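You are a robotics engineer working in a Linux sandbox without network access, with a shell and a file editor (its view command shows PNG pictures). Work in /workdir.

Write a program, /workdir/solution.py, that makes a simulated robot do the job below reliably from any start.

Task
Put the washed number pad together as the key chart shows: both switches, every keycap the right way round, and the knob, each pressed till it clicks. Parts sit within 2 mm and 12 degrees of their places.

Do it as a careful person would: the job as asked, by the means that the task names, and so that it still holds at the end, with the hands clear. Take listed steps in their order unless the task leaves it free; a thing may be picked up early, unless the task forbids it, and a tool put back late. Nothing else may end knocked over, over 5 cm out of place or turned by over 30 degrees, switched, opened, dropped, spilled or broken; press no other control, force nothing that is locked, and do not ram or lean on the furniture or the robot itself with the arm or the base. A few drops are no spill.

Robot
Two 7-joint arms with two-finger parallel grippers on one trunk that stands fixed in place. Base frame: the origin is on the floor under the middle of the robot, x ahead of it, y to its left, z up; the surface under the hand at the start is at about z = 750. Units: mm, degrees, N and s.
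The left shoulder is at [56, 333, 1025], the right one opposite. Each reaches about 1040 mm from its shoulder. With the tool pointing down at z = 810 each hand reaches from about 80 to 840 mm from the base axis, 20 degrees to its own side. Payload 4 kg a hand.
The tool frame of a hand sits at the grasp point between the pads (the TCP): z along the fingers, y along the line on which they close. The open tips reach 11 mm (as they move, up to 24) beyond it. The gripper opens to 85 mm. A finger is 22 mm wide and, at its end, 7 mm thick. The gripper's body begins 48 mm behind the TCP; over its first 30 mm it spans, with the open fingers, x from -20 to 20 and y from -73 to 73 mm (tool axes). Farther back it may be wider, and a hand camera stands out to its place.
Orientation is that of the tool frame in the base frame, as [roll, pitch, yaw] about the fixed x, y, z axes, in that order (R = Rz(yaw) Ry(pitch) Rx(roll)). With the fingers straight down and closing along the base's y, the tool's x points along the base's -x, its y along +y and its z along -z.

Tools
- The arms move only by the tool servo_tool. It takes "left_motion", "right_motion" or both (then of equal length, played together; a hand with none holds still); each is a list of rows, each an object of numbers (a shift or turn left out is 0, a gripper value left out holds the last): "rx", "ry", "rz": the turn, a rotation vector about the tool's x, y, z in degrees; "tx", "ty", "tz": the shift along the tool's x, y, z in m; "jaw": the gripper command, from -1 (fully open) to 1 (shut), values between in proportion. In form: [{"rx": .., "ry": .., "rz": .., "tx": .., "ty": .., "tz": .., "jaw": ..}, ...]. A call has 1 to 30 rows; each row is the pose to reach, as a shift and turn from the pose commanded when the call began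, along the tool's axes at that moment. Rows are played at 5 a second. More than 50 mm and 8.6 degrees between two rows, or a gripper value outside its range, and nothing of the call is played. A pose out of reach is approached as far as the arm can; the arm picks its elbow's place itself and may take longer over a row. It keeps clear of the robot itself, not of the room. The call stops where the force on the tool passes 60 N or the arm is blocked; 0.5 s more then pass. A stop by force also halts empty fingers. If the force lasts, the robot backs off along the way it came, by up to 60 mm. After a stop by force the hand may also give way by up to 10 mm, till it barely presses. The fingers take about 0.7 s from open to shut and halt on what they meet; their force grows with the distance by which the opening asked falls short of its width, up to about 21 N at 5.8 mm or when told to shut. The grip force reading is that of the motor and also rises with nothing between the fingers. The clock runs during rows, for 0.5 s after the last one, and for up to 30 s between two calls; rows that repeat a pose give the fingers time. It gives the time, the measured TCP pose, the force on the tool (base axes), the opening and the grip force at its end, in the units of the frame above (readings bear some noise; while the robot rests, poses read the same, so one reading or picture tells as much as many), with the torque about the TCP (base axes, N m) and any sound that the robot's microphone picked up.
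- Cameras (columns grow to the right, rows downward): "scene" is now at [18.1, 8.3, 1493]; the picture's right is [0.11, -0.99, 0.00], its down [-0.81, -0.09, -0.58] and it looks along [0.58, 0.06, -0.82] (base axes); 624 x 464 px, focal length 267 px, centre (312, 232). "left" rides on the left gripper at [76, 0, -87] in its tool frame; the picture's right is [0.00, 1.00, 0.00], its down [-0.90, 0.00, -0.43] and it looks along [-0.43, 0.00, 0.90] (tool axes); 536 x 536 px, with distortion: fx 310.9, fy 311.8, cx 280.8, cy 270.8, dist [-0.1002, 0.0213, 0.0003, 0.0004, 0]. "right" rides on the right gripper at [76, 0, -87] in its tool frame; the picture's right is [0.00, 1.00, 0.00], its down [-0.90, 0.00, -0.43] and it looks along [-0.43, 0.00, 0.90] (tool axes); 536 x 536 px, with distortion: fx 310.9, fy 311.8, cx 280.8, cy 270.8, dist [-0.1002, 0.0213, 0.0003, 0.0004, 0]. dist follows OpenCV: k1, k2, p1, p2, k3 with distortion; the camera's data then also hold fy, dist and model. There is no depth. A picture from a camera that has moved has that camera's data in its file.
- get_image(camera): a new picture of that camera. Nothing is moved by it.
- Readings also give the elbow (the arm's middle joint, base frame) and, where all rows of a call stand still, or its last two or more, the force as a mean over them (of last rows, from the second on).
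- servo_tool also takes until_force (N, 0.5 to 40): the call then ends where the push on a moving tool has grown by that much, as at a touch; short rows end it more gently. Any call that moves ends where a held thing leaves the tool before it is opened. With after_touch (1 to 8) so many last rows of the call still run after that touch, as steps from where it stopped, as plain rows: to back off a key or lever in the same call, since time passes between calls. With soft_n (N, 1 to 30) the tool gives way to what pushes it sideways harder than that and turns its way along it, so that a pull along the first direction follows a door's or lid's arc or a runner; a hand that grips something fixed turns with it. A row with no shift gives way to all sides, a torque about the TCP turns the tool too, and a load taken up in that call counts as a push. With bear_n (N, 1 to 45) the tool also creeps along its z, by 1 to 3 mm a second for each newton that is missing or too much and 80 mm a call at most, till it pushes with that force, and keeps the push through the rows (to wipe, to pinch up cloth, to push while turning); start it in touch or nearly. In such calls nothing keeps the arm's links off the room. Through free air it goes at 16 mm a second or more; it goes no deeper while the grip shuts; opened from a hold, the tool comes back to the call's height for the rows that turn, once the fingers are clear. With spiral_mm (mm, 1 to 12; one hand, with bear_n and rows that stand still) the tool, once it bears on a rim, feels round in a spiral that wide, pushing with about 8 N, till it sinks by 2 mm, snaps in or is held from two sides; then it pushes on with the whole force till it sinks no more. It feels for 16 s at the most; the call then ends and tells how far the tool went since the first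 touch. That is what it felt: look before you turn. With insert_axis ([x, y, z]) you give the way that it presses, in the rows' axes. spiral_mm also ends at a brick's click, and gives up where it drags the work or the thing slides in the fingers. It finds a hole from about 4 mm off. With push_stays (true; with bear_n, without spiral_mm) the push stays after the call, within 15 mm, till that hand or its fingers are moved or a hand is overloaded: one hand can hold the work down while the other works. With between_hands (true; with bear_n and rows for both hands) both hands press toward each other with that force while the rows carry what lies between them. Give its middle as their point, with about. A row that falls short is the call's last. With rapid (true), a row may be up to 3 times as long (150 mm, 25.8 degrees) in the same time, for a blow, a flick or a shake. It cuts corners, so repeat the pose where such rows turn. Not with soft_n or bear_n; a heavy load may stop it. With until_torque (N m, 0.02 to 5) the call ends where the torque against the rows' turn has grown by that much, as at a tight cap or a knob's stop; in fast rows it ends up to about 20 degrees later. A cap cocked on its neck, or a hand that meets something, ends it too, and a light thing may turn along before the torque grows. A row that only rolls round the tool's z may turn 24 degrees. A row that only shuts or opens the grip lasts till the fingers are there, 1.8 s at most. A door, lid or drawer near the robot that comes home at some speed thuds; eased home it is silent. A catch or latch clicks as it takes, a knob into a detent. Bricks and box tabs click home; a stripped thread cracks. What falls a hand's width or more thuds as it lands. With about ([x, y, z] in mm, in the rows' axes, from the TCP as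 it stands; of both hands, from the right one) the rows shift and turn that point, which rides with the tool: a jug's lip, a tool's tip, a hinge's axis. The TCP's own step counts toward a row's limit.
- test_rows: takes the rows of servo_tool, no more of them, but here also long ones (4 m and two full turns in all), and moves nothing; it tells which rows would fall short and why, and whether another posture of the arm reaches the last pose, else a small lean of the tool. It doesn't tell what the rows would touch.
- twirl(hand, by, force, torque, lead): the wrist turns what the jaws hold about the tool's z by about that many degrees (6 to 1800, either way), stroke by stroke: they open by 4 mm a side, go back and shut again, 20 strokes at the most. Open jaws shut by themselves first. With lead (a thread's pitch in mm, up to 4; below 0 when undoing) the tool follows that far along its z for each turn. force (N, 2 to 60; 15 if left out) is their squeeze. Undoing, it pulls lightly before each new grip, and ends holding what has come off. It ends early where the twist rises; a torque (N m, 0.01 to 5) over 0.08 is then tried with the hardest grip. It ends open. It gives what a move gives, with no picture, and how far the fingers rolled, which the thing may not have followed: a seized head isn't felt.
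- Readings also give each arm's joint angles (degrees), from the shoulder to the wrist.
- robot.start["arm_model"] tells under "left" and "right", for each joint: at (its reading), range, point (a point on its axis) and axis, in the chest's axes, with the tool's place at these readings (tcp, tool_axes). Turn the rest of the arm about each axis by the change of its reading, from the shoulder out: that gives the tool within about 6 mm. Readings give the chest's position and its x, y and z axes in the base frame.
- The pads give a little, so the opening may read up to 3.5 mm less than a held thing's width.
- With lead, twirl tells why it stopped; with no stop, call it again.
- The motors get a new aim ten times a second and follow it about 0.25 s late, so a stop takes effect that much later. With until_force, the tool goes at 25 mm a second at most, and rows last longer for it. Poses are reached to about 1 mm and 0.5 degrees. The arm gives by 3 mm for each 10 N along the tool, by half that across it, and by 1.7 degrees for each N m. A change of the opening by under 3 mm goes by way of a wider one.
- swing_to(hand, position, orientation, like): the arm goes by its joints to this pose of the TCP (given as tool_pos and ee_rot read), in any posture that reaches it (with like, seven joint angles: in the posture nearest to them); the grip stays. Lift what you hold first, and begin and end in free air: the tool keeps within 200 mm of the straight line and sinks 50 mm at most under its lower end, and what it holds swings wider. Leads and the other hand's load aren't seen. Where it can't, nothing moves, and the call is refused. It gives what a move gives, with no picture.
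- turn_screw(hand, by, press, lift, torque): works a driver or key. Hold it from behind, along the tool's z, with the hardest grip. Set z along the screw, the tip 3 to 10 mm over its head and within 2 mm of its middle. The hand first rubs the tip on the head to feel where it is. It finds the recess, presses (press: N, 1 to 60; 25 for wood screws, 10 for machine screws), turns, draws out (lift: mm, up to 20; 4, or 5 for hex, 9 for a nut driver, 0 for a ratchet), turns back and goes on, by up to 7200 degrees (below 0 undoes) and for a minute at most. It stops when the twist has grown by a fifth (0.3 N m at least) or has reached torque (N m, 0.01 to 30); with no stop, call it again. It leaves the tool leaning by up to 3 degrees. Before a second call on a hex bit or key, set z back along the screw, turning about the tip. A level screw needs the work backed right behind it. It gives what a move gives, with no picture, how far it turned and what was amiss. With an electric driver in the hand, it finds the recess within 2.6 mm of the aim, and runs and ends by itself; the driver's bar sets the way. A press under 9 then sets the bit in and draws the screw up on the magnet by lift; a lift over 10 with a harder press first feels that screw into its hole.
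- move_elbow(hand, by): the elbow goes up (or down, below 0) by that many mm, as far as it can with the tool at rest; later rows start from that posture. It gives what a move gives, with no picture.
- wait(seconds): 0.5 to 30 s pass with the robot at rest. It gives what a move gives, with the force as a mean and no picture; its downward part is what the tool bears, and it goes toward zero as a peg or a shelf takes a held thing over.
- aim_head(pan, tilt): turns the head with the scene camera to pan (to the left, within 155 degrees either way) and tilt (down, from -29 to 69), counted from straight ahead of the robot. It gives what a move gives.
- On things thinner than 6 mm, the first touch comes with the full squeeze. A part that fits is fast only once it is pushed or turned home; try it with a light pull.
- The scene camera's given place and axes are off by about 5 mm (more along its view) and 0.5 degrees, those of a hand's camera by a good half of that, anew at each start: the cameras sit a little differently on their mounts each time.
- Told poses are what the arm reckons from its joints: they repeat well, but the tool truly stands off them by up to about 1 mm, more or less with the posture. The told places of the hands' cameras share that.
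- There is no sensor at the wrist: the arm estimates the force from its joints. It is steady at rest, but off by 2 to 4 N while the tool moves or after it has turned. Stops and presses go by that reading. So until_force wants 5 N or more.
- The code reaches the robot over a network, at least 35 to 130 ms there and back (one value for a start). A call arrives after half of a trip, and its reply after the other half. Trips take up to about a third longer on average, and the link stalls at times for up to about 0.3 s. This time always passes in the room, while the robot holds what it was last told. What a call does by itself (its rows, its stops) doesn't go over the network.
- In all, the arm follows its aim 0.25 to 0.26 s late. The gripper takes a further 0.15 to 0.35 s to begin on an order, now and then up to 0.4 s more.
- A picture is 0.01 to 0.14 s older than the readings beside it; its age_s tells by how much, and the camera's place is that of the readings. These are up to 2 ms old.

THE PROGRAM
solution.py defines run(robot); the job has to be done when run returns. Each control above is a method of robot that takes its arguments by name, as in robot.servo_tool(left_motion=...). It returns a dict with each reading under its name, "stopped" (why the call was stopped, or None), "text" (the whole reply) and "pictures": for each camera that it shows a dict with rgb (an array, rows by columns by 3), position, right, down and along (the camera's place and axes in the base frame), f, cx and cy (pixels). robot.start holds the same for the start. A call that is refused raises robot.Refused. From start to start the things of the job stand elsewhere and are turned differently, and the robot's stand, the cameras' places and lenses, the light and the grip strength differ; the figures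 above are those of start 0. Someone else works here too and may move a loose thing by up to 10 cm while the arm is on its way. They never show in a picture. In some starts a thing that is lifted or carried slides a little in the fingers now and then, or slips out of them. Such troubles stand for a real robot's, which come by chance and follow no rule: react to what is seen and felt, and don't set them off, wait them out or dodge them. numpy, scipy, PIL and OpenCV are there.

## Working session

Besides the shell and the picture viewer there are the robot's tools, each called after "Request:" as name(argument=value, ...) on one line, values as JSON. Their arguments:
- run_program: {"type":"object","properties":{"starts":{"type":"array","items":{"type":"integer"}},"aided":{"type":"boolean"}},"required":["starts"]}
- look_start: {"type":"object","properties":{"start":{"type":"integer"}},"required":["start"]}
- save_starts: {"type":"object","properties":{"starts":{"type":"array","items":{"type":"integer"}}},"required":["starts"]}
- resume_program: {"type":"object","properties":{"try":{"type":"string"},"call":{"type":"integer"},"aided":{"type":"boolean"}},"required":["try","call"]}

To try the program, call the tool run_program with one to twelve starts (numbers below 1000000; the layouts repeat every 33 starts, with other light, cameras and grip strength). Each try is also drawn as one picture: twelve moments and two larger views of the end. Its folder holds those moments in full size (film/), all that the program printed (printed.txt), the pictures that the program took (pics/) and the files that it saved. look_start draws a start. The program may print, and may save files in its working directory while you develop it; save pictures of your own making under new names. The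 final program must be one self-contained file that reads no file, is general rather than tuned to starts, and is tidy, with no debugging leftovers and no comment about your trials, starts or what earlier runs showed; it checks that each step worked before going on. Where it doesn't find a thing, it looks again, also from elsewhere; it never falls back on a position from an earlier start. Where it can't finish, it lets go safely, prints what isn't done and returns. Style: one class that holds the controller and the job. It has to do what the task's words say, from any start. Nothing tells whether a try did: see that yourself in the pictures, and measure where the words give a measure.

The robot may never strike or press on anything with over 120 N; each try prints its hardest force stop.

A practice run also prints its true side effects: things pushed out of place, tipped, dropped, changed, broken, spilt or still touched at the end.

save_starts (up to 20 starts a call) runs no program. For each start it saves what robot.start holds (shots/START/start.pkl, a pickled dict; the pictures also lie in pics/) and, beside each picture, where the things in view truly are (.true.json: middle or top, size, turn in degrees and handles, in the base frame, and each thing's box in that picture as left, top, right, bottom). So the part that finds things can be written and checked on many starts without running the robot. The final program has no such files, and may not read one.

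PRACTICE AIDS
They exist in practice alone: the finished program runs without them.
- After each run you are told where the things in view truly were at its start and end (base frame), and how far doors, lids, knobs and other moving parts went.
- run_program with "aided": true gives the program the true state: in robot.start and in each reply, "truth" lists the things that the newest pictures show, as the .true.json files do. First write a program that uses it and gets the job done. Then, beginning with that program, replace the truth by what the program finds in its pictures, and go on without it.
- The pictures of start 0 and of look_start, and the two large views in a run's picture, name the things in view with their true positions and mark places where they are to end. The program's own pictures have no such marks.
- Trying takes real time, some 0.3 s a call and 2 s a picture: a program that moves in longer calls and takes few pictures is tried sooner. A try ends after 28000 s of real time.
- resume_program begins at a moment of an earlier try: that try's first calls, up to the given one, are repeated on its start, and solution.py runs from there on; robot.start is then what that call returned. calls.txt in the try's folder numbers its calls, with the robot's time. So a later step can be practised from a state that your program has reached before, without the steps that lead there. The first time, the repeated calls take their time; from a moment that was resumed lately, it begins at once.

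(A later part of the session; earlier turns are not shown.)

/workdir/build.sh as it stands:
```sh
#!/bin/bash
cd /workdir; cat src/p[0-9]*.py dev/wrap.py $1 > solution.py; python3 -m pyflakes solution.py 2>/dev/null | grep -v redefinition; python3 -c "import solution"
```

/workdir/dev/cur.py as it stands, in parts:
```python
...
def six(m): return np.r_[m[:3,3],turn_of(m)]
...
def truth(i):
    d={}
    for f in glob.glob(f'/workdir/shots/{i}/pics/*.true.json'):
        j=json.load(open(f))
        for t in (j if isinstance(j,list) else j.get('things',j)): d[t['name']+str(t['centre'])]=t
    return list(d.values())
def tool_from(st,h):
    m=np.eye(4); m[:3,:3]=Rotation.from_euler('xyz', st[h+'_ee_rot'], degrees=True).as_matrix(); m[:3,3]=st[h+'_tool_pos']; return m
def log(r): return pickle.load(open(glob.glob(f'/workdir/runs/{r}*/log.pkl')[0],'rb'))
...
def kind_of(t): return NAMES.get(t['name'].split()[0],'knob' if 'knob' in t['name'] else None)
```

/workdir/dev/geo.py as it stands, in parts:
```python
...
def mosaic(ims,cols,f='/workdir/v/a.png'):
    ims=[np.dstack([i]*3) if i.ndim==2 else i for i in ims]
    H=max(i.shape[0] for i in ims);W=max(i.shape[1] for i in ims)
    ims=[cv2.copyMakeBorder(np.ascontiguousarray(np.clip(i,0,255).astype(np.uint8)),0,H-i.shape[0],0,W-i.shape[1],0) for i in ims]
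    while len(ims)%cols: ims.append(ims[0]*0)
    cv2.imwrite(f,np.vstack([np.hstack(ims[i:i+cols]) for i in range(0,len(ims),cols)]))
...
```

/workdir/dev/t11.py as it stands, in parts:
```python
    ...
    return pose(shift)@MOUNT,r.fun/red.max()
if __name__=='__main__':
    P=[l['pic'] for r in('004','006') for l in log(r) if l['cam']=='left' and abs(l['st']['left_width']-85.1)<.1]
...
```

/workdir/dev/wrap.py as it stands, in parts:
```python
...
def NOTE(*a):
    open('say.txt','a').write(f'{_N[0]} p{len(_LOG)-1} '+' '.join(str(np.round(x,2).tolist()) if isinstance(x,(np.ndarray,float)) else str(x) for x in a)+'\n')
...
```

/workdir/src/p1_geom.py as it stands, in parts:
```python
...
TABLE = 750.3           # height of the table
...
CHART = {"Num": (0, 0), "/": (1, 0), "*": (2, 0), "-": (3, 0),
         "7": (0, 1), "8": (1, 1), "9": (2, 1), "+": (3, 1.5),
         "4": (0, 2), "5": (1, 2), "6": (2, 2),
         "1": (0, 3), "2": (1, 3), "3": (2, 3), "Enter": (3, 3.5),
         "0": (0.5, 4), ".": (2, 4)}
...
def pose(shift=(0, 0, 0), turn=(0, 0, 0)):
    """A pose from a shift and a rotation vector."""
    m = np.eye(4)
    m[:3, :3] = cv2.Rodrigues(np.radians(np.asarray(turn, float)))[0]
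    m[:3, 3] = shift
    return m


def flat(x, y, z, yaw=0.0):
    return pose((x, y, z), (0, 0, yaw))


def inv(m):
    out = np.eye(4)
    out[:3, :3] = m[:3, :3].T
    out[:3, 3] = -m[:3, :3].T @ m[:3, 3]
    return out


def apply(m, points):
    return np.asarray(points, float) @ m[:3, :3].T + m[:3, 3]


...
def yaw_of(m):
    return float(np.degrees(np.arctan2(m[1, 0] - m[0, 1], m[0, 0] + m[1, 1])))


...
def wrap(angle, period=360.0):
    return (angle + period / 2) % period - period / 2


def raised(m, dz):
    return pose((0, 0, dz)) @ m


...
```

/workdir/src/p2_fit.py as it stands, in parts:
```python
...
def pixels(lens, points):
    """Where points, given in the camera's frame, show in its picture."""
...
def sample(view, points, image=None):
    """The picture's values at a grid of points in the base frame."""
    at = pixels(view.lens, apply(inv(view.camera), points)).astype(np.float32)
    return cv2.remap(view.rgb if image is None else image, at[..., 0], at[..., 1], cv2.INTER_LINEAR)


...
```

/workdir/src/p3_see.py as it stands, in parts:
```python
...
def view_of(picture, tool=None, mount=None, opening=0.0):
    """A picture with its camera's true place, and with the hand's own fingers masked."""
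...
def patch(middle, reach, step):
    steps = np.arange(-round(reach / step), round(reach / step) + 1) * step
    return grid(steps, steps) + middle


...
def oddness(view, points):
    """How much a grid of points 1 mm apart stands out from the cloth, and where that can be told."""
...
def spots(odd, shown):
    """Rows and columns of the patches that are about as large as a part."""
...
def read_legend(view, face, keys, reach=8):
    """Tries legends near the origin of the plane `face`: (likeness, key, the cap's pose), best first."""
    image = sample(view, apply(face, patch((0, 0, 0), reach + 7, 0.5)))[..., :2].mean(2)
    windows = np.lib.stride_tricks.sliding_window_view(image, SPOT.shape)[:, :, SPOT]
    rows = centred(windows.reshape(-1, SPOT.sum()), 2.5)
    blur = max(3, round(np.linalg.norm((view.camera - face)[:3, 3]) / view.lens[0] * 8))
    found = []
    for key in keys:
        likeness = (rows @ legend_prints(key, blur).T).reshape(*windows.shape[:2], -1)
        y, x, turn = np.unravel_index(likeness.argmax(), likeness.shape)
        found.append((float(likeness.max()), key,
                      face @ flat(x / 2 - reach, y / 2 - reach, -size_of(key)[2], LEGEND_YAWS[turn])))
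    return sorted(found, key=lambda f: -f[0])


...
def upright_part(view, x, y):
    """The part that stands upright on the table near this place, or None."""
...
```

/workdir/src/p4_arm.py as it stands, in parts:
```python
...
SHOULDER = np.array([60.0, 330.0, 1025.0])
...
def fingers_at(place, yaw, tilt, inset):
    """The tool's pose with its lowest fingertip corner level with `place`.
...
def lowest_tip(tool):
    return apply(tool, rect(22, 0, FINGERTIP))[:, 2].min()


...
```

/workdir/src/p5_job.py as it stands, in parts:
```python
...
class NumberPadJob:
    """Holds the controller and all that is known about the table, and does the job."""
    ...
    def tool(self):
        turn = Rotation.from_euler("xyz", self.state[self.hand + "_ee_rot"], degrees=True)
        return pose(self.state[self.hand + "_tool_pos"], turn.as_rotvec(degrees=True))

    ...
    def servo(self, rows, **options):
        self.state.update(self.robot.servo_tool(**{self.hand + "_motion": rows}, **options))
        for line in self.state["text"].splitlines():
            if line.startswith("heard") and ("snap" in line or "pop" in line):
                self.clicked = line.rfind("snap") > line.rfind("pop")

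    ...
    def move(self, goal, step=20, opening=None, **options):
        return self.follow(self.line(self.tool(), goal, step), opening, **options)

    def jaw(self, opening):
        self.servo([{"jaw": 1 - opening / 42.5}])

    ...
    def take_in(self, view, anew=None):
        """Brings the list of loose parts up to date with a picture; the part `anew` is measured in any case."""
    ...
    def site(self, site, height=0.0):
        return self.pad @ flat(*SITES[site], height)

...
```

```bash
cd /workdir; ls runs | tail -4; for d in $(ls -d runs/* | tail -2); do cut -c1-300 $d/say.txt | grep -v '>  *\['; done
```

```text
012_start14
012_start2
013_start0
014_start14
16 p-1    > heard: snap [-1.5, 1.8, 11.5]
16 p-1 creep 5 0 [0.35, -0.17] 2.8:2 1.7:0 0.7:1 -0.1:0 -0.3:2 -0.6:4 -0.5:6 -0.5:6 -0.6:8 -0.7:9 -0.7:12!
29 p-1    > heard: snap [-0.8, 1.2, 9.1]
29 p-1 creep Num 0 [0.4, -0.34] 2.5:0 1.7:0 1.4:1 1.3:2 1.2:4 1.2:5 1.1:7 1.0:9 0.1:9!
32 p0 truth numbe:763/0 loose:769/0 loose:769/0 lock :778/0 divid:778/0 times:778/0 minus:778/0 seven:778/0 eight:778/0 nine :778/0 plus :755/0 four :778/0 five :778/0 six k:778/0 one k:778/0 two k:778/0
32 p0 wall 635.88
16 p-1    > heard: snap [-2.0, 3.0, 10.2]
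16 p-1 creep 9 -16 [0.3, -0.36] 2.5:1 1.7:2 0.7:2 -0.2:0 -0.5:2 -0.7:4 -1.0:5 -0.9:7 -1.2:8 -1.2:9 -1.3:10 -1.2:10!
32 p-1    > heard: snap [-1.5, 0.7, 12.0]
32 p-1 creep + -16 [-0.26, 0.42] 2.8:1 1.7:0 0.6:-0 -0.3:2 -0.5:3 -0.6:4 -0.6:5 -0.8:6 -0.8:6 -0.9:7 -1.0:8 -0.9:12!
33 p-1    > heard: pop [-0.3, -0.3, -0.4]
49 p-1    > heard: snap [-3.2, 1.4, 12.1]
49 p-1 creep * -16 [0.45, 0.48] 3.4:0 2.2:1 1.2:2 0.1:-0 -0.5:1 -0.8:2 -0.9:4 -0.9:4 -1.0:8 -1.0:8 -1.1:9 -1.1:9 -1.1:12!
75 p-1 creep 8 -16 [2.0, 0.35] 2.9:1 1.7:0 0.9:-1 -0.1:0 -0.2:1 -0.2:3 -0.3:4 -0.3:5 -0.3:6 -0.4:8 -0.4:8 -0.5:9 -0.8:11 -0.8:12 -0.8:12 -0.9:14 -0.9:15 -0.9:16 -1.0:18 -1.0:19 -0.9:20 -0.9:21
78 p0 truth numbe:763/0 loose:769/0 loose:769/0 lock :755/0 divid:778/0 times:778/0 minus:778/0 seven:778/0 eight:778/0 nine :778/0 plus :778/0 four :778/0 five :755/0 six k:777/0 one k:778/0 two k:778/0
78 p0 wall 565.55
```

```bash
cd /workdir/dev; cat > x2.py <<'E'
def zs(job):
    o=job.robot.get_image(camera=job.hand)
    NOTE('truth',*[f"{t['name'][:5]}:{t['centre'][2]:.0f}/{t['yaw']:.0f}" for t in o['truth']])
def bear(job,key,tilt,yaw,force,n=7,**k):
    top=fingers_at(job.site(key,6+10.2)[:3,3],yaw,tilt,0)@pose((-np.sign(tilt)*10,0,0))
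    top=raised(top,job.site(key,16.2)[2,3]-lowest_tip(top))
    job.move(raised(top,9)); job.move(raised(top,4))
    t=job.state['time_s']; a=np.radians(tilt/2)
    job.servo([{}]*n,bear_n=force,insert_axis=[float(np.sin(a)),0,float(np.cos(a))],**k)
    s=f"{key} dt{job.state['time_s']-t:.1f} {np.round((job.tool()-top)[:3,3],1)} F{job.state['left_wrist_force']} "+' '.join(l for l in job.state['text'].split('\n') if l.startswith(('heard','stopped')))
    job.move(raised(top,9))
    NOTE('bear',s,'|',*[l for l in job.state['text'].split('\n') if l.startswith('heard')],np.round((job.tool()-top)[2,3],1))
def EXPERIMENT(job):
    job.hand='left'
    job.jaw(0)
    if job.tool()[0,3]<650:
        job.pad=flat(585.1,45.2,766.3,-86.95)
        for k in ('Num','5','8','/'): bear(job,k,0,183,15)
        for k in ('Num','5','8','/'): bear(job,k,0,183,20,soft_n=3)
    else:
        job.pad=flat(721.5,53.0,766.3,-86.6)
        for k in '9+*-8632/': bear(job,k,-16,-176.6,15)
        for k in '9+*-8632/': bear(job,k,-16,-176.6,15,soft_n=3)
    job.move(raised(job.tool(),40),opening=60); zs(job)
E
cd ..; ./build.sh dev/x2.py
```

```text
(no output)
```

Request:
resume_program(try="012_start0", call=415, aided=true)

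```text
start 0: the program ran to its end; ended at 556 s after 35 calls; force stops 0; side effects: none; picture: runs/015_start0/film.png
truly, at the start (base frame, mm): number pad middle [585.0, 46.0, 763.0], turned -87.0 degrees; loose key switch middle [642.0, -42.0, 758.0], turned -72.0 degrees; loose key switch middle [536.0, -85.0, 758.0], turned -88.0 degrees; lock keycap middle [629.0, 229.0, 755.0], turned 150.0 degrees; divide keycap middle [647.0, 169.0, 755.0], turned -57.0 degrees; times keycap middle [436.0, -23.0, 755.0], turned 116.0 degrees; minus keycap middle [596.0, 181.0, 755.0], turned -80.0 degrees; seven keycap middle [420.0, 134.0, 755.0], turned -76.0 degrees; eight keycap middle [496.0, 291.0, 755.0], turned 84.0 degrees; nine keycap middle [486.0, -40.0, 755.0], turned -171.0 degrees; plus keycap middle [430.0, -165.0, 755.0], turned 18.0 degrees; four keycap middle [420.0, 195.0, 755.0], turned -82.0 degrees; five keycap middle [587.0, -58.0, 755.0], turned -79.0 degrees; six keycap middle [458.0, 168.0, 755.0], turned -165.0 degrees; one keycap middle [425.0, -71.0, 755.0], turned 49.0 degrees; two keycap middle [498.0, 167.0, 755.0], turned 53.0 degrees
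truly, at the end (base frame, mm): number pad middle [585.0, 45.0, 763.0], turned -87.0 degrees; loose key switch middle [609.0, 75.0, 769.0], turned -88.0 degrees; lock keycap middle [609.0, 75.0, 778.0], turned -88.0 degrees; divide keycap middle [610.0, 56.0, 778.0], turned -89.0 degrees; times keycap middle [611.0, 37.0, 778.0], turned -88.0 degrees; minus keycap middle [612.0, 18.0, 778.0], turned -87.0 degrees; seven keycap middle [590.0, 74.0, 778.0], turned -88.0 degrees; eight keycap middle [591.0, 55.0, 778.0], turned -87.0 degrees; nine keycap middle [592.0, 36.0, 778.0], turned -88.0 degrees; plus keycap middle [430.0, -165.0, 755.0], turned 18.0 degrees; four keycap middle [571.0, 73.0, 778.0], turned -87.0 degrees; five keycap middle [572.0, 54.0, 778.0], turned -87.0 degrees; six keycap middle [573.0, 35.0, 778.0], turned -87.0 degrees; one keycap middle [552.0, 72.0, 778.0], turned -87.0 degrees; two keycap middle [552.0, 53.0, 778.0], turned -87.0 degrees; three keycap middle [553.0, 34.0, 778.0], turned -87.0 degrees
```

Request:
resume_program(try="012_start14", call=408, aided=true)

```text
start 14: the program ran to its end; ended at 595 s after 75 calls; force stops 0; side effects: none; picture: runs/016_start14/film.png
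truly, at the start (base frame, mm): number pad middle [719.0, 54.0, 763.0], turned -86.0 degrees; loose key switch middle [766.0, -64.0, 758.0], turned 67.0 degrees; loose key switch middle [562.0, -143.0, 758.0], turned -23.0 degrees; lock keycap middle [797.0, 201.0, 755.0], turned 169.0 degrees; divide keycap middle [665.0, 246.0, 755.0], turned -107.0 degrees; times keycap middle [575.0, -69.0, 755.0], turned -164.0 degrees; seven keycap middle [620.0, 146.0, 755.0], turned 24.0 degrees; eight keycap middle [574.0, 167.0, 755.0], turned 14.0 degrees; nine keycap middle [591.0, -15.0, 755.0], turned -179.0 degrees; plus keycap middle [585.0, -205.0, 755.0], turned -142.0 degrees; four keycap middle [629.0, 206.0, 755.0], turned -85.0 degrees; five keycap middle [884.0, 85.0, 755.0], turned 48.0 degrees; one keycap middle [686.0, -80.0, 755.0], turned -135.0 degrees; two keycap middle [740.0, 203.0, 755.0], turned -155.0 degrees; three keycap middle [747.0, 275.0, 755.0], turned 12.0 degrees; enter keycap middle [611.0, -328.0, 755.0], turned -50.0 degrees
truly, at the end (base frame, mm): number pad middle [721.0, 53.0, 763.0], turned -87.0 degrees; loose key switch middle [745.0, 83.0, 769.0], turned 95.0 degrees; lock keycap middle [797.0, 201.0, 755.0], turned 169.0 degrees; divide keycap middle [746.0, 64.0, 778.0], turned -90.0 degrees; times keycap middle [747.0, 45.0, 777.0], turned -90.0 degrees; minus keycap middle [749.0, 26.0, 778.0], turned -91.0 degrees; seven keycap middle [726.0, 82.0, 778.0], turned -87.0 degrees; eight keycap middle [727.0, 63.0, 778.0], turned -84.0 degrees; nine keycap middle [728.0, 44.0, 777.0], turned -86.0 degrees; plus keycap middle [720.0, 25.0, 777.0], turned -87.0 degrees; four keycap middle [707.0, 81.0, 778.0], turned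 -86.0 degrees; five keycap middle [884.0, 85.0, 755.0], turned 48.0 degrees; six keycap middle [709.0, 43.0, 778.0], turned -87.0 degrees; one keycap middle [688.0, 80.0, 778.0], turned -86.0 degrees; two keycap middle [689.0, 61.0, 778.0], turned -90.0 degrees; three keycap middle [690.0, 42.0, 778.0], turned -86.0 degrees
```

```bash
cd /workdir; for d in $(ls -d runs/* | tail -2); do cut -c1-300 $d/say.txt | grep -v '   >'; done
```

```text
5 p-1 bear Num dt2.0 [-0.  -0.9 -0.1] F[-2.6, 2.8, 15.1] heard: snap | 0.3
9 p-1 bear 5 dt2.0 [ 0.3 -1.4 -1. ] F[-4.4, 2.0, 15.6] heard: snap | heard: pop 0.2
13 p-1 bear 8 dt2.0 [ 0.1 -0.3 -0.9] F[-4.3, 2.6, 15.4] heard: snap, pop | 0.3
17 p-1 bear / dt2.1 [ 0.7 -0.6 -0.8] F[-3.9, 3.2, 15.8] heard: snap | 0.2
21 p-1 bear Num dt2.0 [ 0.4 -0.2  0.1] F[-2.2, 0.3, 18.3]  | 0.1
25 p-1 bear 5 dt2.0 [-0.  -0.  -0.2] F[0.1, 1.4, 18.7]  | 0.1
29 p-1 bear 8 dt2.0 [ 1.1 -0.6  0.4] F[-2.5, 1.3, 18.6]  | 0.5
33 p-1 bear / dt2.0 [ 1.1  0.4 -0.1] F[-0.9, 0.8, 17.4]  | 0.3
35 p0 truth numbe:763/-87 loose:769/-88 lock :778/-88 divid:778/-89 times:778/-88 minus:778/-87 seven:778/-88 eight:778/-87 nine :778/-88 plus :755/18 four :778/-87 five :778/-87 six k:778/-87 one k:778/-87 two k:778/-87 three:778/-87
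35 p0 wall 51.65
5 p-1 bear 9 dt2.0 [ 3.6 -1.2 -1.3] F[-3.9, 2.3, 13.3]  | -0.4
9 p-1 bear + dt2.0 [ 1.8 -0.6 -0.8] F[-5.9, 2.5, 14.1] heard: snap, pop | -0.5
13 p-1 bear * dt2.0 [ 4.2 -0.5 -1.5] F[-5.1, 1.8, 15.2]  | -0.4
17 p-1 bear - dt2.0 [ 2.5 -0.8 -0.7] F[-4.1, 2.7, 14.4]  | -0.3
21 p-1 bear 8 dt1.9 [ 2.6 -0.3 -0.6] F[-7.7, 1.8, 14.1]  | -0.2
25 p-1 bear 6 dt2.0 [ 2.9 -0.5 -0.7] F[-3.7, 2.9, 15.3] heard: snap, pop | -0.5
29 p-1 bear 3 dt2.0 [ 1.5 -1.3 -0.6] F[-5.1, 2.2, 13.8]  | -0.3
33 p-1 bear 2 dt2.0 [ 2.3 -0.9 -0.7] F[-5.3, 3.7, 14.2]  | -0.3
37 p-1 bear / dt2.0 [ 3.1 -0.2 -0.8] F[-5.9, 2.8, 14.0]  | -0.1
41 p-1 bear 9 dt2.0 [ 2.6 -1.2 -0.9] F[-2.9, 1.7, 12.6] heard: snap | -0.3
45 p-1 bear + dt2.0 [ 3.1 -1.8 -1.1] F[-3.5, 2.0, 16.3]  | -0.3
49 p-1 bear * dt2.0 [ 3.3 -1.4 -1.6] F[-3.2, 1.9, 13.8]  | -0.5
53 p-1 bear - dt2.0 [ 2.5 -0.6 -0.9] F[-4.7, 1.0, 14.6]  | -0.3
57 p-1 bear 8 dt2.0 [ 2.7 -1.3 -0.7] F[-3.4, 2.1, 13.3]  | -0.2
61 p-1 bear 6 dt2.0 [ 3.3 -1.  -0.9] F[-2.7, 3.0, 12.9]  | -0.2
65 p-1 bear 3 dt1.9 [ 2.7 -1.2 -0.7] F[-2.5, 1.8, 13.2]  | -0.2
69 p-1 bear 2 dt2.0 [ 2.2 -1.  -0.8] F[-3.0, 0.3, 13.8]  | -0.3
73 p-1 bear / dt2.2 [ 3.  -0.8 -0.8] F[-2.5, 0.9, 14.1]  | -0.3
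75 p0 truth numbe:763/-87 loose:769/95 lock :755/169 divid:778/-90 times:777/-90 minus:778/-91 seven:778/-87 eight:778/-84 nine :777/-86 plus :777/-87 four :778/-86 five :755/48 six k:778/-87 one k:778/-86 two k:778/-90 three:778/-86
75 p0 wall 139.49
```

```bash
cd /workdir/dev; cat > x2.py <<'E'
def zs(job):
    o=job.robot.get_image(camera=job.hand)
    NOTE('truth',*[f"{t['name'][:5]}:{t['centre'][2]:.0f}/{t['yaw']:.0f}" for t in o['truth']])
def bear(job,key,tilt,yaw,force,lean,n=7,**k):
    top=fingers_at(job.site(key,6+10.2)[:3,3],yaw,tilt,0)@pose((-np.sign(tilt)*10,0,0))
    top=raised(top,job.site(key,16.2)[2,3]-lowest_tip(top))
    job.move(raised(top,7)); job.move(raised(top,3))
    out=top[:3,3]-SHOULDER; out[2]=0; out/=np.linalg.norm(out)
    ax=(np.array([0,0,-1.0])*np.cos(np.radians(lean))-out*np.sin(np.radians(lean)))@top[:3,:3]
    job.servo([{}]*n,bear_n=force,insert_axis=ax.tolist(),**k)
    s=f"{key} {lean} {k} {np.round((job.tool()-top)[:3,3],1)} F{job.state['left_wrist_force']} "+' '.join(l for l in job.state['text'].split('\n') if l.startswith(('heard','stopped')))
    job.move(raised(top,20))
    NOTE('bear',s,'|',*[l for l in job.state['text'].split('\n') if l.startswith('heard')],np.round((job.tool()-top)[:3,3],1))
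def EXPERIMENT(job):
    job.hand='left'
    job.jaw(0)
    if job.tool()[0,3]<650:
        job.pad=flat(585.1,45.2,766.3,-86.95)
        for k in ('Num','5','8','/'): bear(job,k,0,183,15,12)
        for k in ('5','8'): bear(job,k,0,183,15,20)
        for k in ('5','8'): bear(job,k,0,183,15,12,soft_n=1)
    else:
        job.pad=flat(721.5,53.0,766.3,-86.6)
        for k in '9+*-86': bear(job,k,-16,-176.6,15,14)
        for k in '9+*-86': bear(job,k,-16,-176.6,15,14,soft_n=1)
    job.move(raised(job.tool(),40),opening=60); zs(job)
E
cd ..; ./build.sh dev/x2.py
```

```text
(no output)
```

Request:
resume_program(try="012_start0", call=415, aided=true)

```text
start 0: the program ran to its end; ended at 558 s after 35 calls; force stops 0; side effects: none; picture: runs/017_start0/film.png
truly, at the start (base frame, mm): number pad middle [585.0, 46.0, 763.0], turned -87.0 degrees; loose key switch middle [642.0, -42.0, 758.0], turned -72.0 degrees; loose key switch middle [536.0, -85.0, 758.0], turned -88.0 degrees; lock keycap middle [629.0, 229.0, 755.0], turned 150.0 degrees; divide keycap middle [647.0, 169.0, 755.0], turned -57.0 degrees; times keycap middle [436.0, -23.0, 755.0], turned 116.0 degrees; minus keycap middle [596.0, 181.0, 755.0], turned -80.0 degrees; seven keycap middle [420.0, 134.0, 755.0], turned -76.0 degrees; eight keycap middle [496.0, 291.0, 755.0], turned 84.0 degrees; nine keycap middle [486.0, -40.0, 755.0], turned -171.0 degrees; plus keycap middle [430.0, -165.0, 755.0], turned 18.0 degrees; four keycap middle [420.0, 195.0, 755.0], turned -82.0 degrees; five keycap middle [587.0, -58.0, 755.0], turned -79.0 degrees; six keycap middle [458.0, 168.0, 755.0], turned -165.0 degrees; one keycap middle [425.0, -71.0, 755.0], turned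 49.0 degrees; two keycap middle [498.0, 167.0, 755.0], turned 53.0 degrees
truly, at the end (base frame, mm): number pad middle [584.0, 45.0, 763.0], turned -87.0 degrees; lock keycap middle [608.0, 75.0, 778.0], turned -88.0 degrees; divide keycap middle [609.0, 56.0, 778.0], turned -92.0 degrees; times keycap middle [610.0, 37.0, 778.0], turned -88.0 degrees; minus keycap middle [611.0, 18.0, 778.0], turned -87.0 degrees; seven keycap middle [589.0, 74.0, 777.0], turned -88.0 degrees; eight keycap middle [590.0, 55.0, 778.0], turned -87.0 degrees; nine keycap middle [591.0, 36.0, 778.0], turned -88.0 degrees; plus keycap middle [430.0, -165.0, 755.0], turned 18.0 degrees; four keycap middle [570.0, 73.0, 778.0], turned -87.0 degrees; five keycap middle [571.0, 54.0, 778.0], turned -87.0 degrees; six keycap middle [572.0, 35.0, 778.0], turned -87.0 degrees; one keycap middle [551.0, 72.0, 778.0], turned -87.0 degrees; two keycap middle [552.0, 53.0, 778.0], turned -87.0 degrees; three keycap middle [553.0, 34.0, 778.0], turned -87.0 degrees; enter keycap middle [545.0, 14.0, 778.0], turned -87.0 degrees
```

Request:
resume_program(try="012_start14", call=408, aided=true)

```text
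start 14: the program ran to its end; ended at 573 s after 51 calls; force stops 0; side effects: none; picture: runs/018_start14/film.png
truly, at the start (base frame, mm): number pad middle [719.0, 54.0, 763.0], turned -86.0 degrees; loose key switch middle [766.0, -64.0, 758.0], turned 67.0 degrees; loose key switch middle [562.0, -143.0, 758.0], turned -23.0 degrees; lock keycap middle [797.0, 201.0, 755.0], turned 169.0 degrees; divide keycap middle [665.0, 246.0, 755.0], turned -107.0 degrees; times keycap middle [575.0, -69.0, 755.0], turned -164.0 degrees; seven keycap middle [620.0, 146.0, 755.0], turned 24.0 degrees; eight keycap middle [574.0, 167.0, 755.0], turned 14.0 degrees; nine keycap middle [591.0, -15.0, 755.0], turned -179.0 degrees; plus keycap middle [585.0, -205.0, 755.0], turned -142.0 degrees; four keycap middle [629.0, 206.0, 755.0], turned -85.0 degrees; five keycap middle [884.0, 85.0, 755.0], turned 48.0 degrees; one keycap middle [686.0, -80.0, 755.0], turned -135.0 degrees; two keycap middle [740.0, 203.0, 755.0], turned -155.0 degrees; three keycap middle [747.0, 275.0, 755.0], turned 12.0 degrees; enter keycap middle [611.0, -328.0, 755.0], turned -50.0 degrees
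truly, at the end (base frame, mm): number pad middle [721.0, 53.0, 763.0], turned -87.0 degrees; loose key switch middle [745.0, 83.0, 769.0], turned 94.0 degrees; lock keycap middle [797.0, 201.0, 755.0], turned 169.0 degrees; divide keycap middle [746.0, 64.0, 778.0], turned -91.0 degrees; times keycap middle [747.0, 45.0, 778.0], turned -85.0 degrees; minus keycap middle [748.0, 26.0, 778.0], turned -91.0 degrees; seven keycap middle [726.0, 82.0, 778.0], turned -87.0 degrees; eight keycap middle [727.0, 63.0, 778.0], turned -85.0 degrees; nine keycap middle [728.0, 44.0, 778.0], turned -82.0 degrees; plus keycap middle [720.0, 24.0, 778.0], turned -91.0 degrees; four keycap middle [707.0, 81.0, 778.0], turned -86.0 degrees; five keycap middle [884.0, 85.0, 755.0], turned 48.0 degrees; six keycap middle [709.0, 43.0, 778.0], turned -88.0 degrees; one keycap middle [688.0, 80.0, 778.0], turned -86.0 degrees; two keycap middle [689.0, 61.0, 778.0], turned -90.0 degrees; three keycap middle [690.0, 42.0, 778.0], turned -86.0 degrees
```

```bash
cd /workdir; for d in $(ls -d runs/* | tail -2); do cut -c1-300 $d/say.txt | grep -v '   >'; grep -c pop $d/say.txt; done
```

```text
5 p-1 bear Num 12 {} [-0.6  0.3  0.1] F[-0.9, 1.9, 13.9] heard: snap | heard: pop [-1.2, -0.5, 12.3]
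9 p-1 bear 5 12 {} [-0.4  0.2 -0.9] F[-1.2, 0.9, 15.8] heard: snap | [-2.3, 1.0, 9.1]
13 p-1 bear 8 12 {} [-0.9  0.4 -0.2] F[0.1, 1.1, 16.2]  | [-2.2, 0.9, 8.7]
17 p-1 bear / 12 {} [-1.  -0.1  0.2] F[-0.7, 2.1, 15.1]  | [-1.5, 1.2, 9.9]
21 p-1 bear 5 20 {} [-1.2 -0.1 -0.1] F[1.3, -0.7, 14.8]  | [-3.2, 2.1, 9.4]
25 p-1 bear 8 20 {} [-1.3  0.5  0. ] F[2.0, -0.4, 15.6]  | [-3.7, 1.5, 9.4]
29 p-1 bear 5 12 {'soft_n': 1} [-0.5  0.2 -0.2] F[2.9, -2.2, 13.2]  | [-3.9, 1.9, 9.5]
33 p-1 bear 8 12 {'soft_n': 1} [-0.5 -0.2  0. ] F[2.5, -0.6, 12.8]  | [-4.2, 1.8, 9.6]
35 p0 truth numbe:763/-87 lock :778/-88 divid:778/-92 times:778/-88 minus:778/-87 seven:777/-88 eight:778/-87 nine :778/-88 plus :755/18 four :778/-87 five :778/-87 six k:778/-87 one k:778/-87 two k:778/-87 three:778/-87 enter:778/-87
35 p0 wall 105.31
2
5 p-1 bear 9 14 {} [-1.   0.4 -1.2] F[-0.3, 1.7, 14.8] heard: snap | [-2.9, 2.0, 7.5]
9 p-1 bear + 14 {} [-0.7 -0.1 -1.1] F[1.5, 1.1, 14.0] heard: snap | heard: pop [-3.6, 1.4, 5.5]
13 p-1 bear * 14 {} [-1.2  0.2 -1.4] F[-1.8, 2.8, 16.0] heard: snap | [-2.9, 2.3, 6.3]
17 p-1 bear - 14 {} [-0.3  0.5 -0.8] F[-0.6, 2.4, 14.3]  | [-3.0, 1.0, 6.0]
21 p-1 bear 8 14 {} [-1.2  0.4 -0.6] F[-2.2, 1.8, 14.8]  | [-3.4, 0.9, 5.6]
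25 p-1 bear 6 14 {} [-1.5 -0.4 -1.5] F[0.6, 0.5, 15.0] heard: snap | [-3.1, 2.1, 7.3]
29 p-1 bear 9 14 {'soft_n': 1} [-0.3  0.8 -0.6] F[2.1, -0.4, 14.7]  | [-4.5, 1.9, 6.1]
33 p-1 bear + 14 {'soft_n': 1} [-0.8  0.7 -0.7] F[3.8, -0.6, 14.3]  | [-4.8, 3.0, 5.6]
37 p-1 bear * 14 {'soft_n': 1} [-0.5 -0.5 -0.8] F[1.0, -1.2, 15.6]  | [-2.9, 2.4, 7.5]
41 p-1 bear - 14 {'soft_n': 1} [-0.1  1.  -0.7] F[2.4, 1.6, 15.8]  | [-4.4, 2.1, 4.3]
45 p-1 bear 8 14 {'soft_n': 1} [-0.3 -0.4 -0.6] F[3.9, 0.7, 14.2]  | [-4.3, 3.1, 6.2]
49 p-1 bear 6 14 {'soft_n': 1} [ 0.   0.7 -0.9] F[1.9, -0.2, 14.7]  | [-4.8, 2.5, 5.8]
51 p0 truth numbe:763/-87 loose:769/94 lock :755/169 divid:778/-91 times:778/-85 minus:778/-91 seven:778/-87 eight:778/-85 nine :778/-82 plus :778/-91 four :778/-86 five :755/48 six k:778/-88 one k:778/-86 two k:778/-90 three:778/-86
51 p0 wall 99.41
2
```

```bash
cd /workdir/dev; grep loose ../runs/012_start{0,2,14}/say.txt | cut -c1-1500; grep -n "SETBACK" ../runs/012_start2/say.txt | head; cat > t22.py <<'E'
from cur import *
def V(e): 
    h=e['cam']; return view_of(e['pic'],tool_from(e['st'],h),e['mount'],e['st'][h+'_width'])
def crop(v,p,r=30,s=4):
    return np.clip(sample(v,patch(p,r,1/s))[::-1,::-1].swapaxes(0,1),0,255).astype(np.uint8)
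if __name__=='__main__':
  ims=[]
  for run,p,kind in (('012_start0',(430,-165,760),'+'),('012_start2',(510,-168,758),'switch')):
    L=log(run); n=0
    for i,e in enumerate(L):
        if e['cam']=='scene': continue
        e['mount']=[x for x in L if x['cam']==e['cam']][-1]['mount']
        v=V(e); eye=v.camera[:3,3]
        if sample(v,patch(p,12,6),v.free).min()<0.99 or np.hypot(*(eye-p)[:2])>1.1*(eye[2]-750): continue
        pts=patch((*np.round(eye[:2],-1),TABLE+7),round(1.15*(eye[2]-TABLE),-1),1); odd,sh=oddness(v,pts)
        sp=[pts[j][:2] for j in spots(odd,sh) if np.hypot(*(pts[j]-p)[:2])<25]
        u=upright_part(v,*(sp[0] if sp else p[:2]))
        print(run,i,eye.round(),sp,u and (u.kind,six(u.pose)[[0,1,5]],round(u.misfit,2)),[(round(a,2),b) for a,b,c in read_legend(v,flat(*p[:2],760.5),CHART)[:2]])
        ims.append(crop(v,p)); n+=1
        if n>=6: break
  mosaic(ims,6)
E
python3 t22.py
```

```text
../runs/012_start0/say.txt:21 p8 loose [('-', 598.0, 183.0, -80), ('/', 649.0, 170.0, -57), (None, 518.0, 350.0, 0), (None, 787.0, 153.0, 0), (None, 772.0, 210.0, 0), (None, 700.0, 323.0, 0), (None, 693.0, 245.0, 0), (None, 701.0, 348.0, 0), (None, 689.0, 191.0, 0), ('5', 587.0, -58.0, -78), ('switch', 642.0, -42.0, 108), (None, 695.0, 100.0, 0), (None, 693.0, 262.0, 0), (None, 687.0, 147.0, 0), ('0', 441.0, 63.0, 29), ('4', 422.0, 197.0, -82), ('6', 460.0, 170.0, -165), ('2', 500.0, 168.0, 52), ('7', 422.0, 135.0, -77), ('*', 436.0, -23.0, 116), ('9', 486.0, -40.0, -170), ('1', 425.0, -71.0, 49), ('switch', 536.0, -85.0, 91), ('Num', 630.0, 230.0, 150), ('3', 569.0, 255.0, -165), ('switch', 777.0, 58.0, 4), (None, 671.0, 549.0, 0), (None, 694.0, 450.0, 0), (None, 682.0, 509.0, 0), (None, 699.0, 401.0, 0), ('Num', 769.0, -399.0, -175), (None, 727.0, 48.0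, 0), ('8', 497.0, 293.0, 84), ('.', 465.0, 334.0, -69), ('Enter', 473.0, -256.0, 60), ('+', 431.0, -166.0, 18)]
../runs/012_start2/say.txt:22 p8 loose [('-', 670.0, 68.0, 170), ('3', 767.0, 55.0, 95), ('2', 626.0, 116.0, 157), ('6', 613.0, 71.0, -92), ('5', 759.0, -63.0, -172), (None, 820.0, 108.0, 0), (None, 750.0, 250.0, 0), (None, 742.0, 147.0, 0), (None, 748.0, 209.0, 0), (None, 788.0, -62.0, 0), ('switch', 547.0, 215.0, 88), ('9', 614.0, -143.0, -154), ('switch', 659.0, -142.0, 156), (None, 833.0, 51.0, 0), (None, 736.0, 105.0, 0), ('0', 506.0, -62.0, -100), ('*', 499.0, -117.0, -102), ('1', 564.0, -115.0, 168), ('switch', 510.0, -168.0, 104), ('4', 545.0, 118.0, 5), ('Num', 541.0, 47.0, -23), ('8', 468.0, 76.0, 35), (None, 431.0, -148.0, 0), (None, 436.0, 165.0, 0), ('/', 707.0, 190.0, -166), (None, 835.0, -27.0, 0), (None, 845.0, 155.0, 0), (None, 744.0, 345.0, 0), (None, 750.0, 269.0, 0), (None, 733.0, 401.0, 0), (None, 722.0, 443.0, 0), (None, 800.0, 157.0, 0), (None, 434.0, -210.0, 0), ('Num', 817.0, -500.0, -177), (None, 712.0, -502.0, 0), ('Enter', 522.0, -354.0, 160), ('+', 475.0, -237.0, -112), (None, 359.0, -557.0, 0), (None, 429.0, -366.0, 0), ('.', 528.0, 161.0, -152), ('7', 585.0, 148.0, -64), (None, 507.0, -45.0, 0), (None, 431.0, -16.0, 0), (None, 628.0, 153.0, 0)]
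../runs/012_start14/say.txt:22 p8 loose [('0', 603.0, 48.0, 166), ('-', 730.0, 135.0, -52), ('1', 687.0, -80.0, -135), ('9', 591.0, -15.0, -178), (None, 700.0, 297.0, 0), (None, 934.0, 147.0, 0), (None, 918.0, 204.0, 0), ('switch', 767.0, -63.0, 67), (None, 840.0, 264.0, 0), (None, 838.0, 242.0, 0), (None, 835.0, 158.0, 0), (None, 835.0, 191.0, 0), (None, 844.0, 299.0, 0), (None, 917.0, 261.0, 0), (None, 684.0, -194.0, 0), (None, 841.0, 112.0, 0), (None, 686.0, -154.0, 0), (None, 691.0, -126.0, 0), ('Num', 798.0, 201.0, 169), ('6', 790.0, 132.0, -98), ('2', 741.0, 203.0, -155), ('5', 885.0, 86.0, 48), ('4', 629.0, 206.0, -85), ('.', 668.0, 146.0, 40), ('7', 621.0, 146.0, 24), ('8', 575.0, 167.0, 14), ('*', 575.0, -69.0, -164), (None, 685.0, -228.0, 0), ('3', 748.0, 275.0, 13), ('switch', 935.0, 68.0, 84), (None, 826.0, 254.0, 0), (None, 931.0, 270.0, 0), (None, 941.0, 106.0, 0), (None, 873.0, 53.0, 0), ('Enter', 612.0, -328.0, -50), ('+', 586.0, -205.0, -142), ('switch', 562.0, -143.0, -22), (None, 686.0, -170.0, 0), (None, 684.0, -211.0, 0), ('/', 666.0, 247.0, -106), (None, 695.0, 262.0, 0)]
13:49 p12 SETBACK not where it was seen
14:116 p42 SETBACK not where it was seen
15:127 p46 SETBACK not where it was seen
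16:189 p75 SETBACK not where it was seen
17:254 p106 SETBACK not where it was seen
18:309 p132 SETBACK not where it was seen
19:343 p147 SETBACK not where it was seen
20:384 p167 SETBACK not where it was seen
133:692 p209 SETBACK no click
012_start0 5 [ 493. -201. 1072.] [array([ 431., -167.])] ('+', array([ 430.5 , -165.91,   18.04]), 0.15) [(0.96, '+'), (0.81, '*')]
012_start0 6 [ 672. -181. 1075.] [array([ 433., -166.])] ('+', array([ 430.45, -164.71,   17.3 ]), 0.12) [(0.95, '+'), (0.85, '*')]
012_start0 8 [ 492.  -11. 1074.] [array([ 430., -164.])] ('+', array([ 429.56, -165.35,   18.55]), 0.08) [(0.97, '+'), (0.84, '*')]
012_start0 9 [459. -85. 913.] [array([ 431., -165.])] ('+', array([ 429.64, -164.43,   18.15]), 0.06) [(0.96, '+'), (0.71, '/')]
012_start0 37 [ 406. -219.  910.] [array([ 429., -166.])] ('+', array([ 430.36, -164.64,   17.63]), 0.08) [(0.98, '+'), (0.71, '/')]
012_start0 97 [ 585.  -27. 1040.] [array([ 431., -157.])] ('+', array([ 431.54, -165.47,   17.76]), 0.05) [(0.96, '+'), (0.8, '*')]
012_start2 4 [ 528.   21. 1076.] [array([ 510., -165.])] ('switch', array([ 510.17, -167.02,  107.6 ]), 0.33) [(0.81, '+'), (0.77, '*')]
012_start2 5 [ 536. -288. 1077.] [array([ 509., -170.])] ('switch', array([ 509.71, -168.78,  104.67]), 0.17) [(0.78, '+'), (0.78, '*')]
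012_start2 7 [ 683.  -68. 1078.] [array([ 511., -167.])] ('switch', array([ 509.85, -168.04,  104.12]), 0.13) [(0.82, '+'), (0.78, '*')]
012_start2 8 [ 534. -100. 1077.] [array([ 509., -167.])] ('switch', array([ 509.78, -168.15,  104.01]), 0.14) [(0.75, '+'), (0.73, '*')]
012_start2 9 [489. -92. 916.] [array([ 507., -165.])] None [(0.67, 'Num'), (0.66, 'Enter')]
012_start2 26 [505. -44. 939.] [array([ 509., -165.])] None [(0.71, '+'), (0.68, '*')]
```

View /workdir/v/a.png

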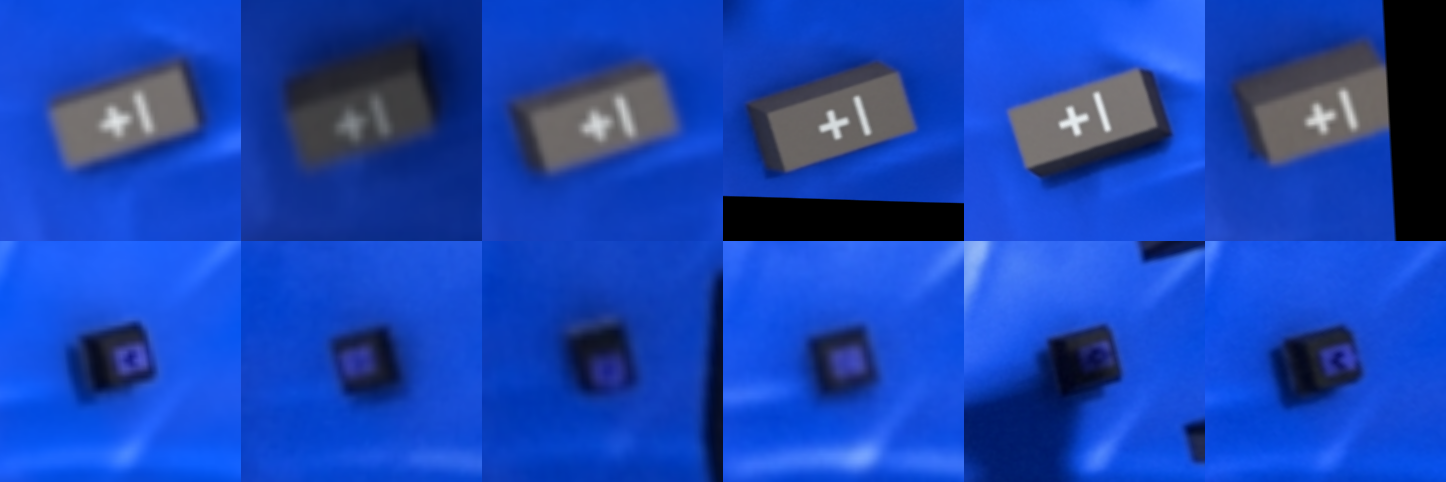

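```bash
cd /workdir/dev; grep -n "def mosaic" -A12 geo.py; cat > t23.py <<'E'
from t22 import *
ims=[]
for run,idx in (('012_start2',(1,2,5)),('012_start14',(2,5,7))):
    L=log(run)
    for i in idx:
        e=L[i]; e['mount']=[x for x in L if x['cam']==e['cam']][-1]['mount']
        v=V(e); eye=v.camera[:3,3]
        pts=patch((*np.round(eye[:2],-1),TABLE+7),round(1.15*(eye[2]-TABLE),-1),1); odd,sh=oddness(v,pts)
        im=e['pic']['rgb'].copy()
        for j in spots(odd,sh):
            cv2.circle(im,tuple(pixels(v.lens,apply(inv(v.camera),pts[j])).astype(int).tolist()),14,(0,255,0),1)
        ims.append(im[:430,:,::-1])
mosaic(ims,3)
E
python3 t23.py
```

```text
18:def mosaic(ims,cols,f='/workdir/v/a.png'):
19-    ims=[np.dstack([i]*3) if i.ndim==2 else i for i in ims]
20-    H=max(i.shape[0] for i in ims);W=max(i.shape[1] for i in ims)
21-    ims=[cv2.copyMakeBorder(np.ascontiguousarray(np.clip(i,0,255).astype(np.uint8)),0,H-i.shape[0],0,W-i.shape[1],0) for i in ims]
22-    while len(ims)%cols: ims.append(ims[0]*0)
23-    cv2.imwrite(f,np.vstack([np.hstack(ims[i:i+cols]) for i in range(0,len(ims),cols)]))
24-def gam(i,g=0.6): return (255*(i/255.)**g).astype(np.uint8)
```

View /workdir/v/a.png

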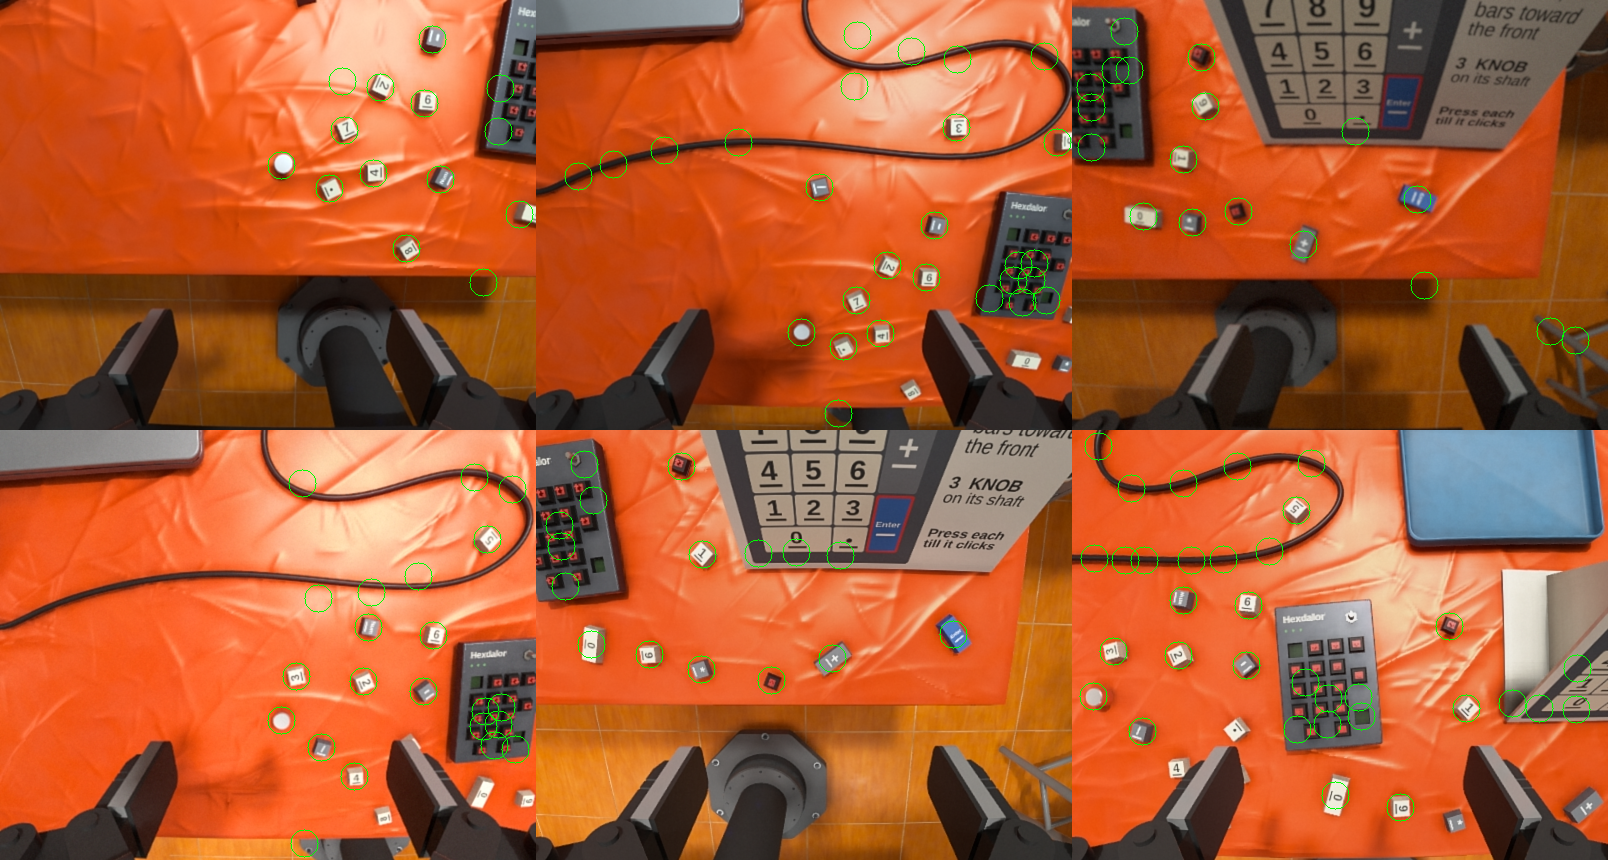

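```bash
cd /workdir/dev; ls -la ../runs/*/log.pkl | awk '{print $5,$9}'; cat > bench_make.py <<'E'
from t22 import *
import random
random.seed(1)
def collect(run,st,maxn):
    L=log(run); T0=[t for t in truth(st) if kind_of(t)]
    idx=[i for i,e in enumerate(L) if e['cam']!='scene' and 'kind' not in e]
    idx=idx[:11]+random.sample(idx[11:],min(maxn,len(idx)-11))
    out=[]
    for i in idx:
        e=L[i]; e['mount']=[x for x in L if x['cam']==e['cam']][-1]['mount']; e['pad']=L[max(i,10)]['pad']; e['chart']=L[-1]['chart']
        e['things']=[t for t in (e['truth'] or [])+T0 if kind_of(t) and t['centre'][2]<762]; e['name']=f'{run[4:]}:{i}'
        out.append(e)
    return out
if __name__=='__main__':
    B=collect('012_start0',0,28)+collect('012_start2',2,28)+collect('012_start14',14,28)
    pickle.dump(B,open('bench.pkl','wb')); print(len(B))
E
python3 bench_make.py; cat > bench.py <<'E'
from t22 import *
from multiprocessing import Pool
cv2.setNumThreads(1)
B=pickle.load(open(sys.argv[1] if len(sys.argv)>1 else 'bench.pkl','rb'))
def work(n):
    e=B[n]; v=V(e); job=NumberPadJob(SimpleNamespace(start={})); job.pad=e['pad']; job.chart=e['chart']
    t=time.process_time(); job.take_in(v); t=time.process_time()-t; o=[]
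    for p in job.loose:
        near=[x for x in e['things'] if np.hypot(*(np.array(x['centre'][:2])-p.pose[:2,3]))<14]
        tr=near[0] if near else None; k=tr and kind_of(tr)
        err=np.hypot(*(np.array(tr['centre'][:2])-p.pose[:2,3])) if tr else 0
        ye=abs(wrap(yaw_of(p.pose)-tr['yaw'],{'switch':180,'knob':1}.get(k,360))) if tr else 0
        c=getattr(p,'colours',{})
        o.append(dict(n=n,name=e['name'],true=k,kind=p.kind,err=err,ye=ye,d=p.distance,misfit=getattr(p,'misfit',9),like=getattr(p,'likeness',0),xy=p.pose[:2,3],col=c,im=crop(v,(*p.pose[:2,3],757),24,3)[...,::-1]))
    return o,t
if __name__=='__main__':
    with Pool(2) as P: R=P.map(work,range(len(B)))
    print('cpu/pic',np.mean([t for o,t in R])); R=[x for o,t in R for x in o]; pickle.dump(R,open('bench_out.pkl','wb'))
    bad=[x for x in R if x['true']!=x['kind'] or x['kind'] and (x['err']>(2.2 if x['d']<300 else 4) or x['ye']>8 and (x['d']<300 or x['kind']!='switch'))]
    print('spots',len(R),'real',sum(bool(x['true']) for x in R),'none',sum(not x['true'] for x in R),'bad',len(bad))
    ims=[]
    for x in bad[:60]:
        im=x['im'].copy(); s=f"{x['true']}>{x['kind']} {x['misfit']:.2f}"; 
        cv2.putText(im,s,(1,11),0,0.4,(255,255,255),1); cv2.putText(im,f"#{x['n']} d{x['d']:.0f} e{x['err']:.1f} y{x['ye']:.0f}",(1,140),0,0.38,(255,255,255),1); ims.append(im)
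    if ims: mosaic(ims,10)
E
time OMP_NUM_THREADS=1 OPENBLAS_NUM_THREADS=1 python3 bench.py
```

```text
13040852 ../runs/004_start0/log.pkl
16510102 ../runs/005_start0/log.pkl
65171441 ../runs/006_start0/log.pkl
11296564 ../runs/007_start0/log.pkl
19117479 ../runs/009_start0/log.pkl
24330885 ../runs/010_start0/log.pkl
139893137 ../runs/012_start0/log.pkl
192010551 ../runs/012_start14/log.pkl
191992143 ../runs/012_start2/log.pkl
868995 ../runs/013_start0/log.pkl
869000 ../runs/014_start14/log.pkl
868988 ../runs/015_start0/log.pkl
868993 ../runs/016_start14/log.pkl
868984 ../runs/017_start0/log.pkl
868994 ../runs/018_start14/log.pkl
117
cpu/pic 0.530633817025641
spots 845 real 371 none 474 bad 87
real	0m34.978s
user	1m2.928s
sys	0m0.924s
```

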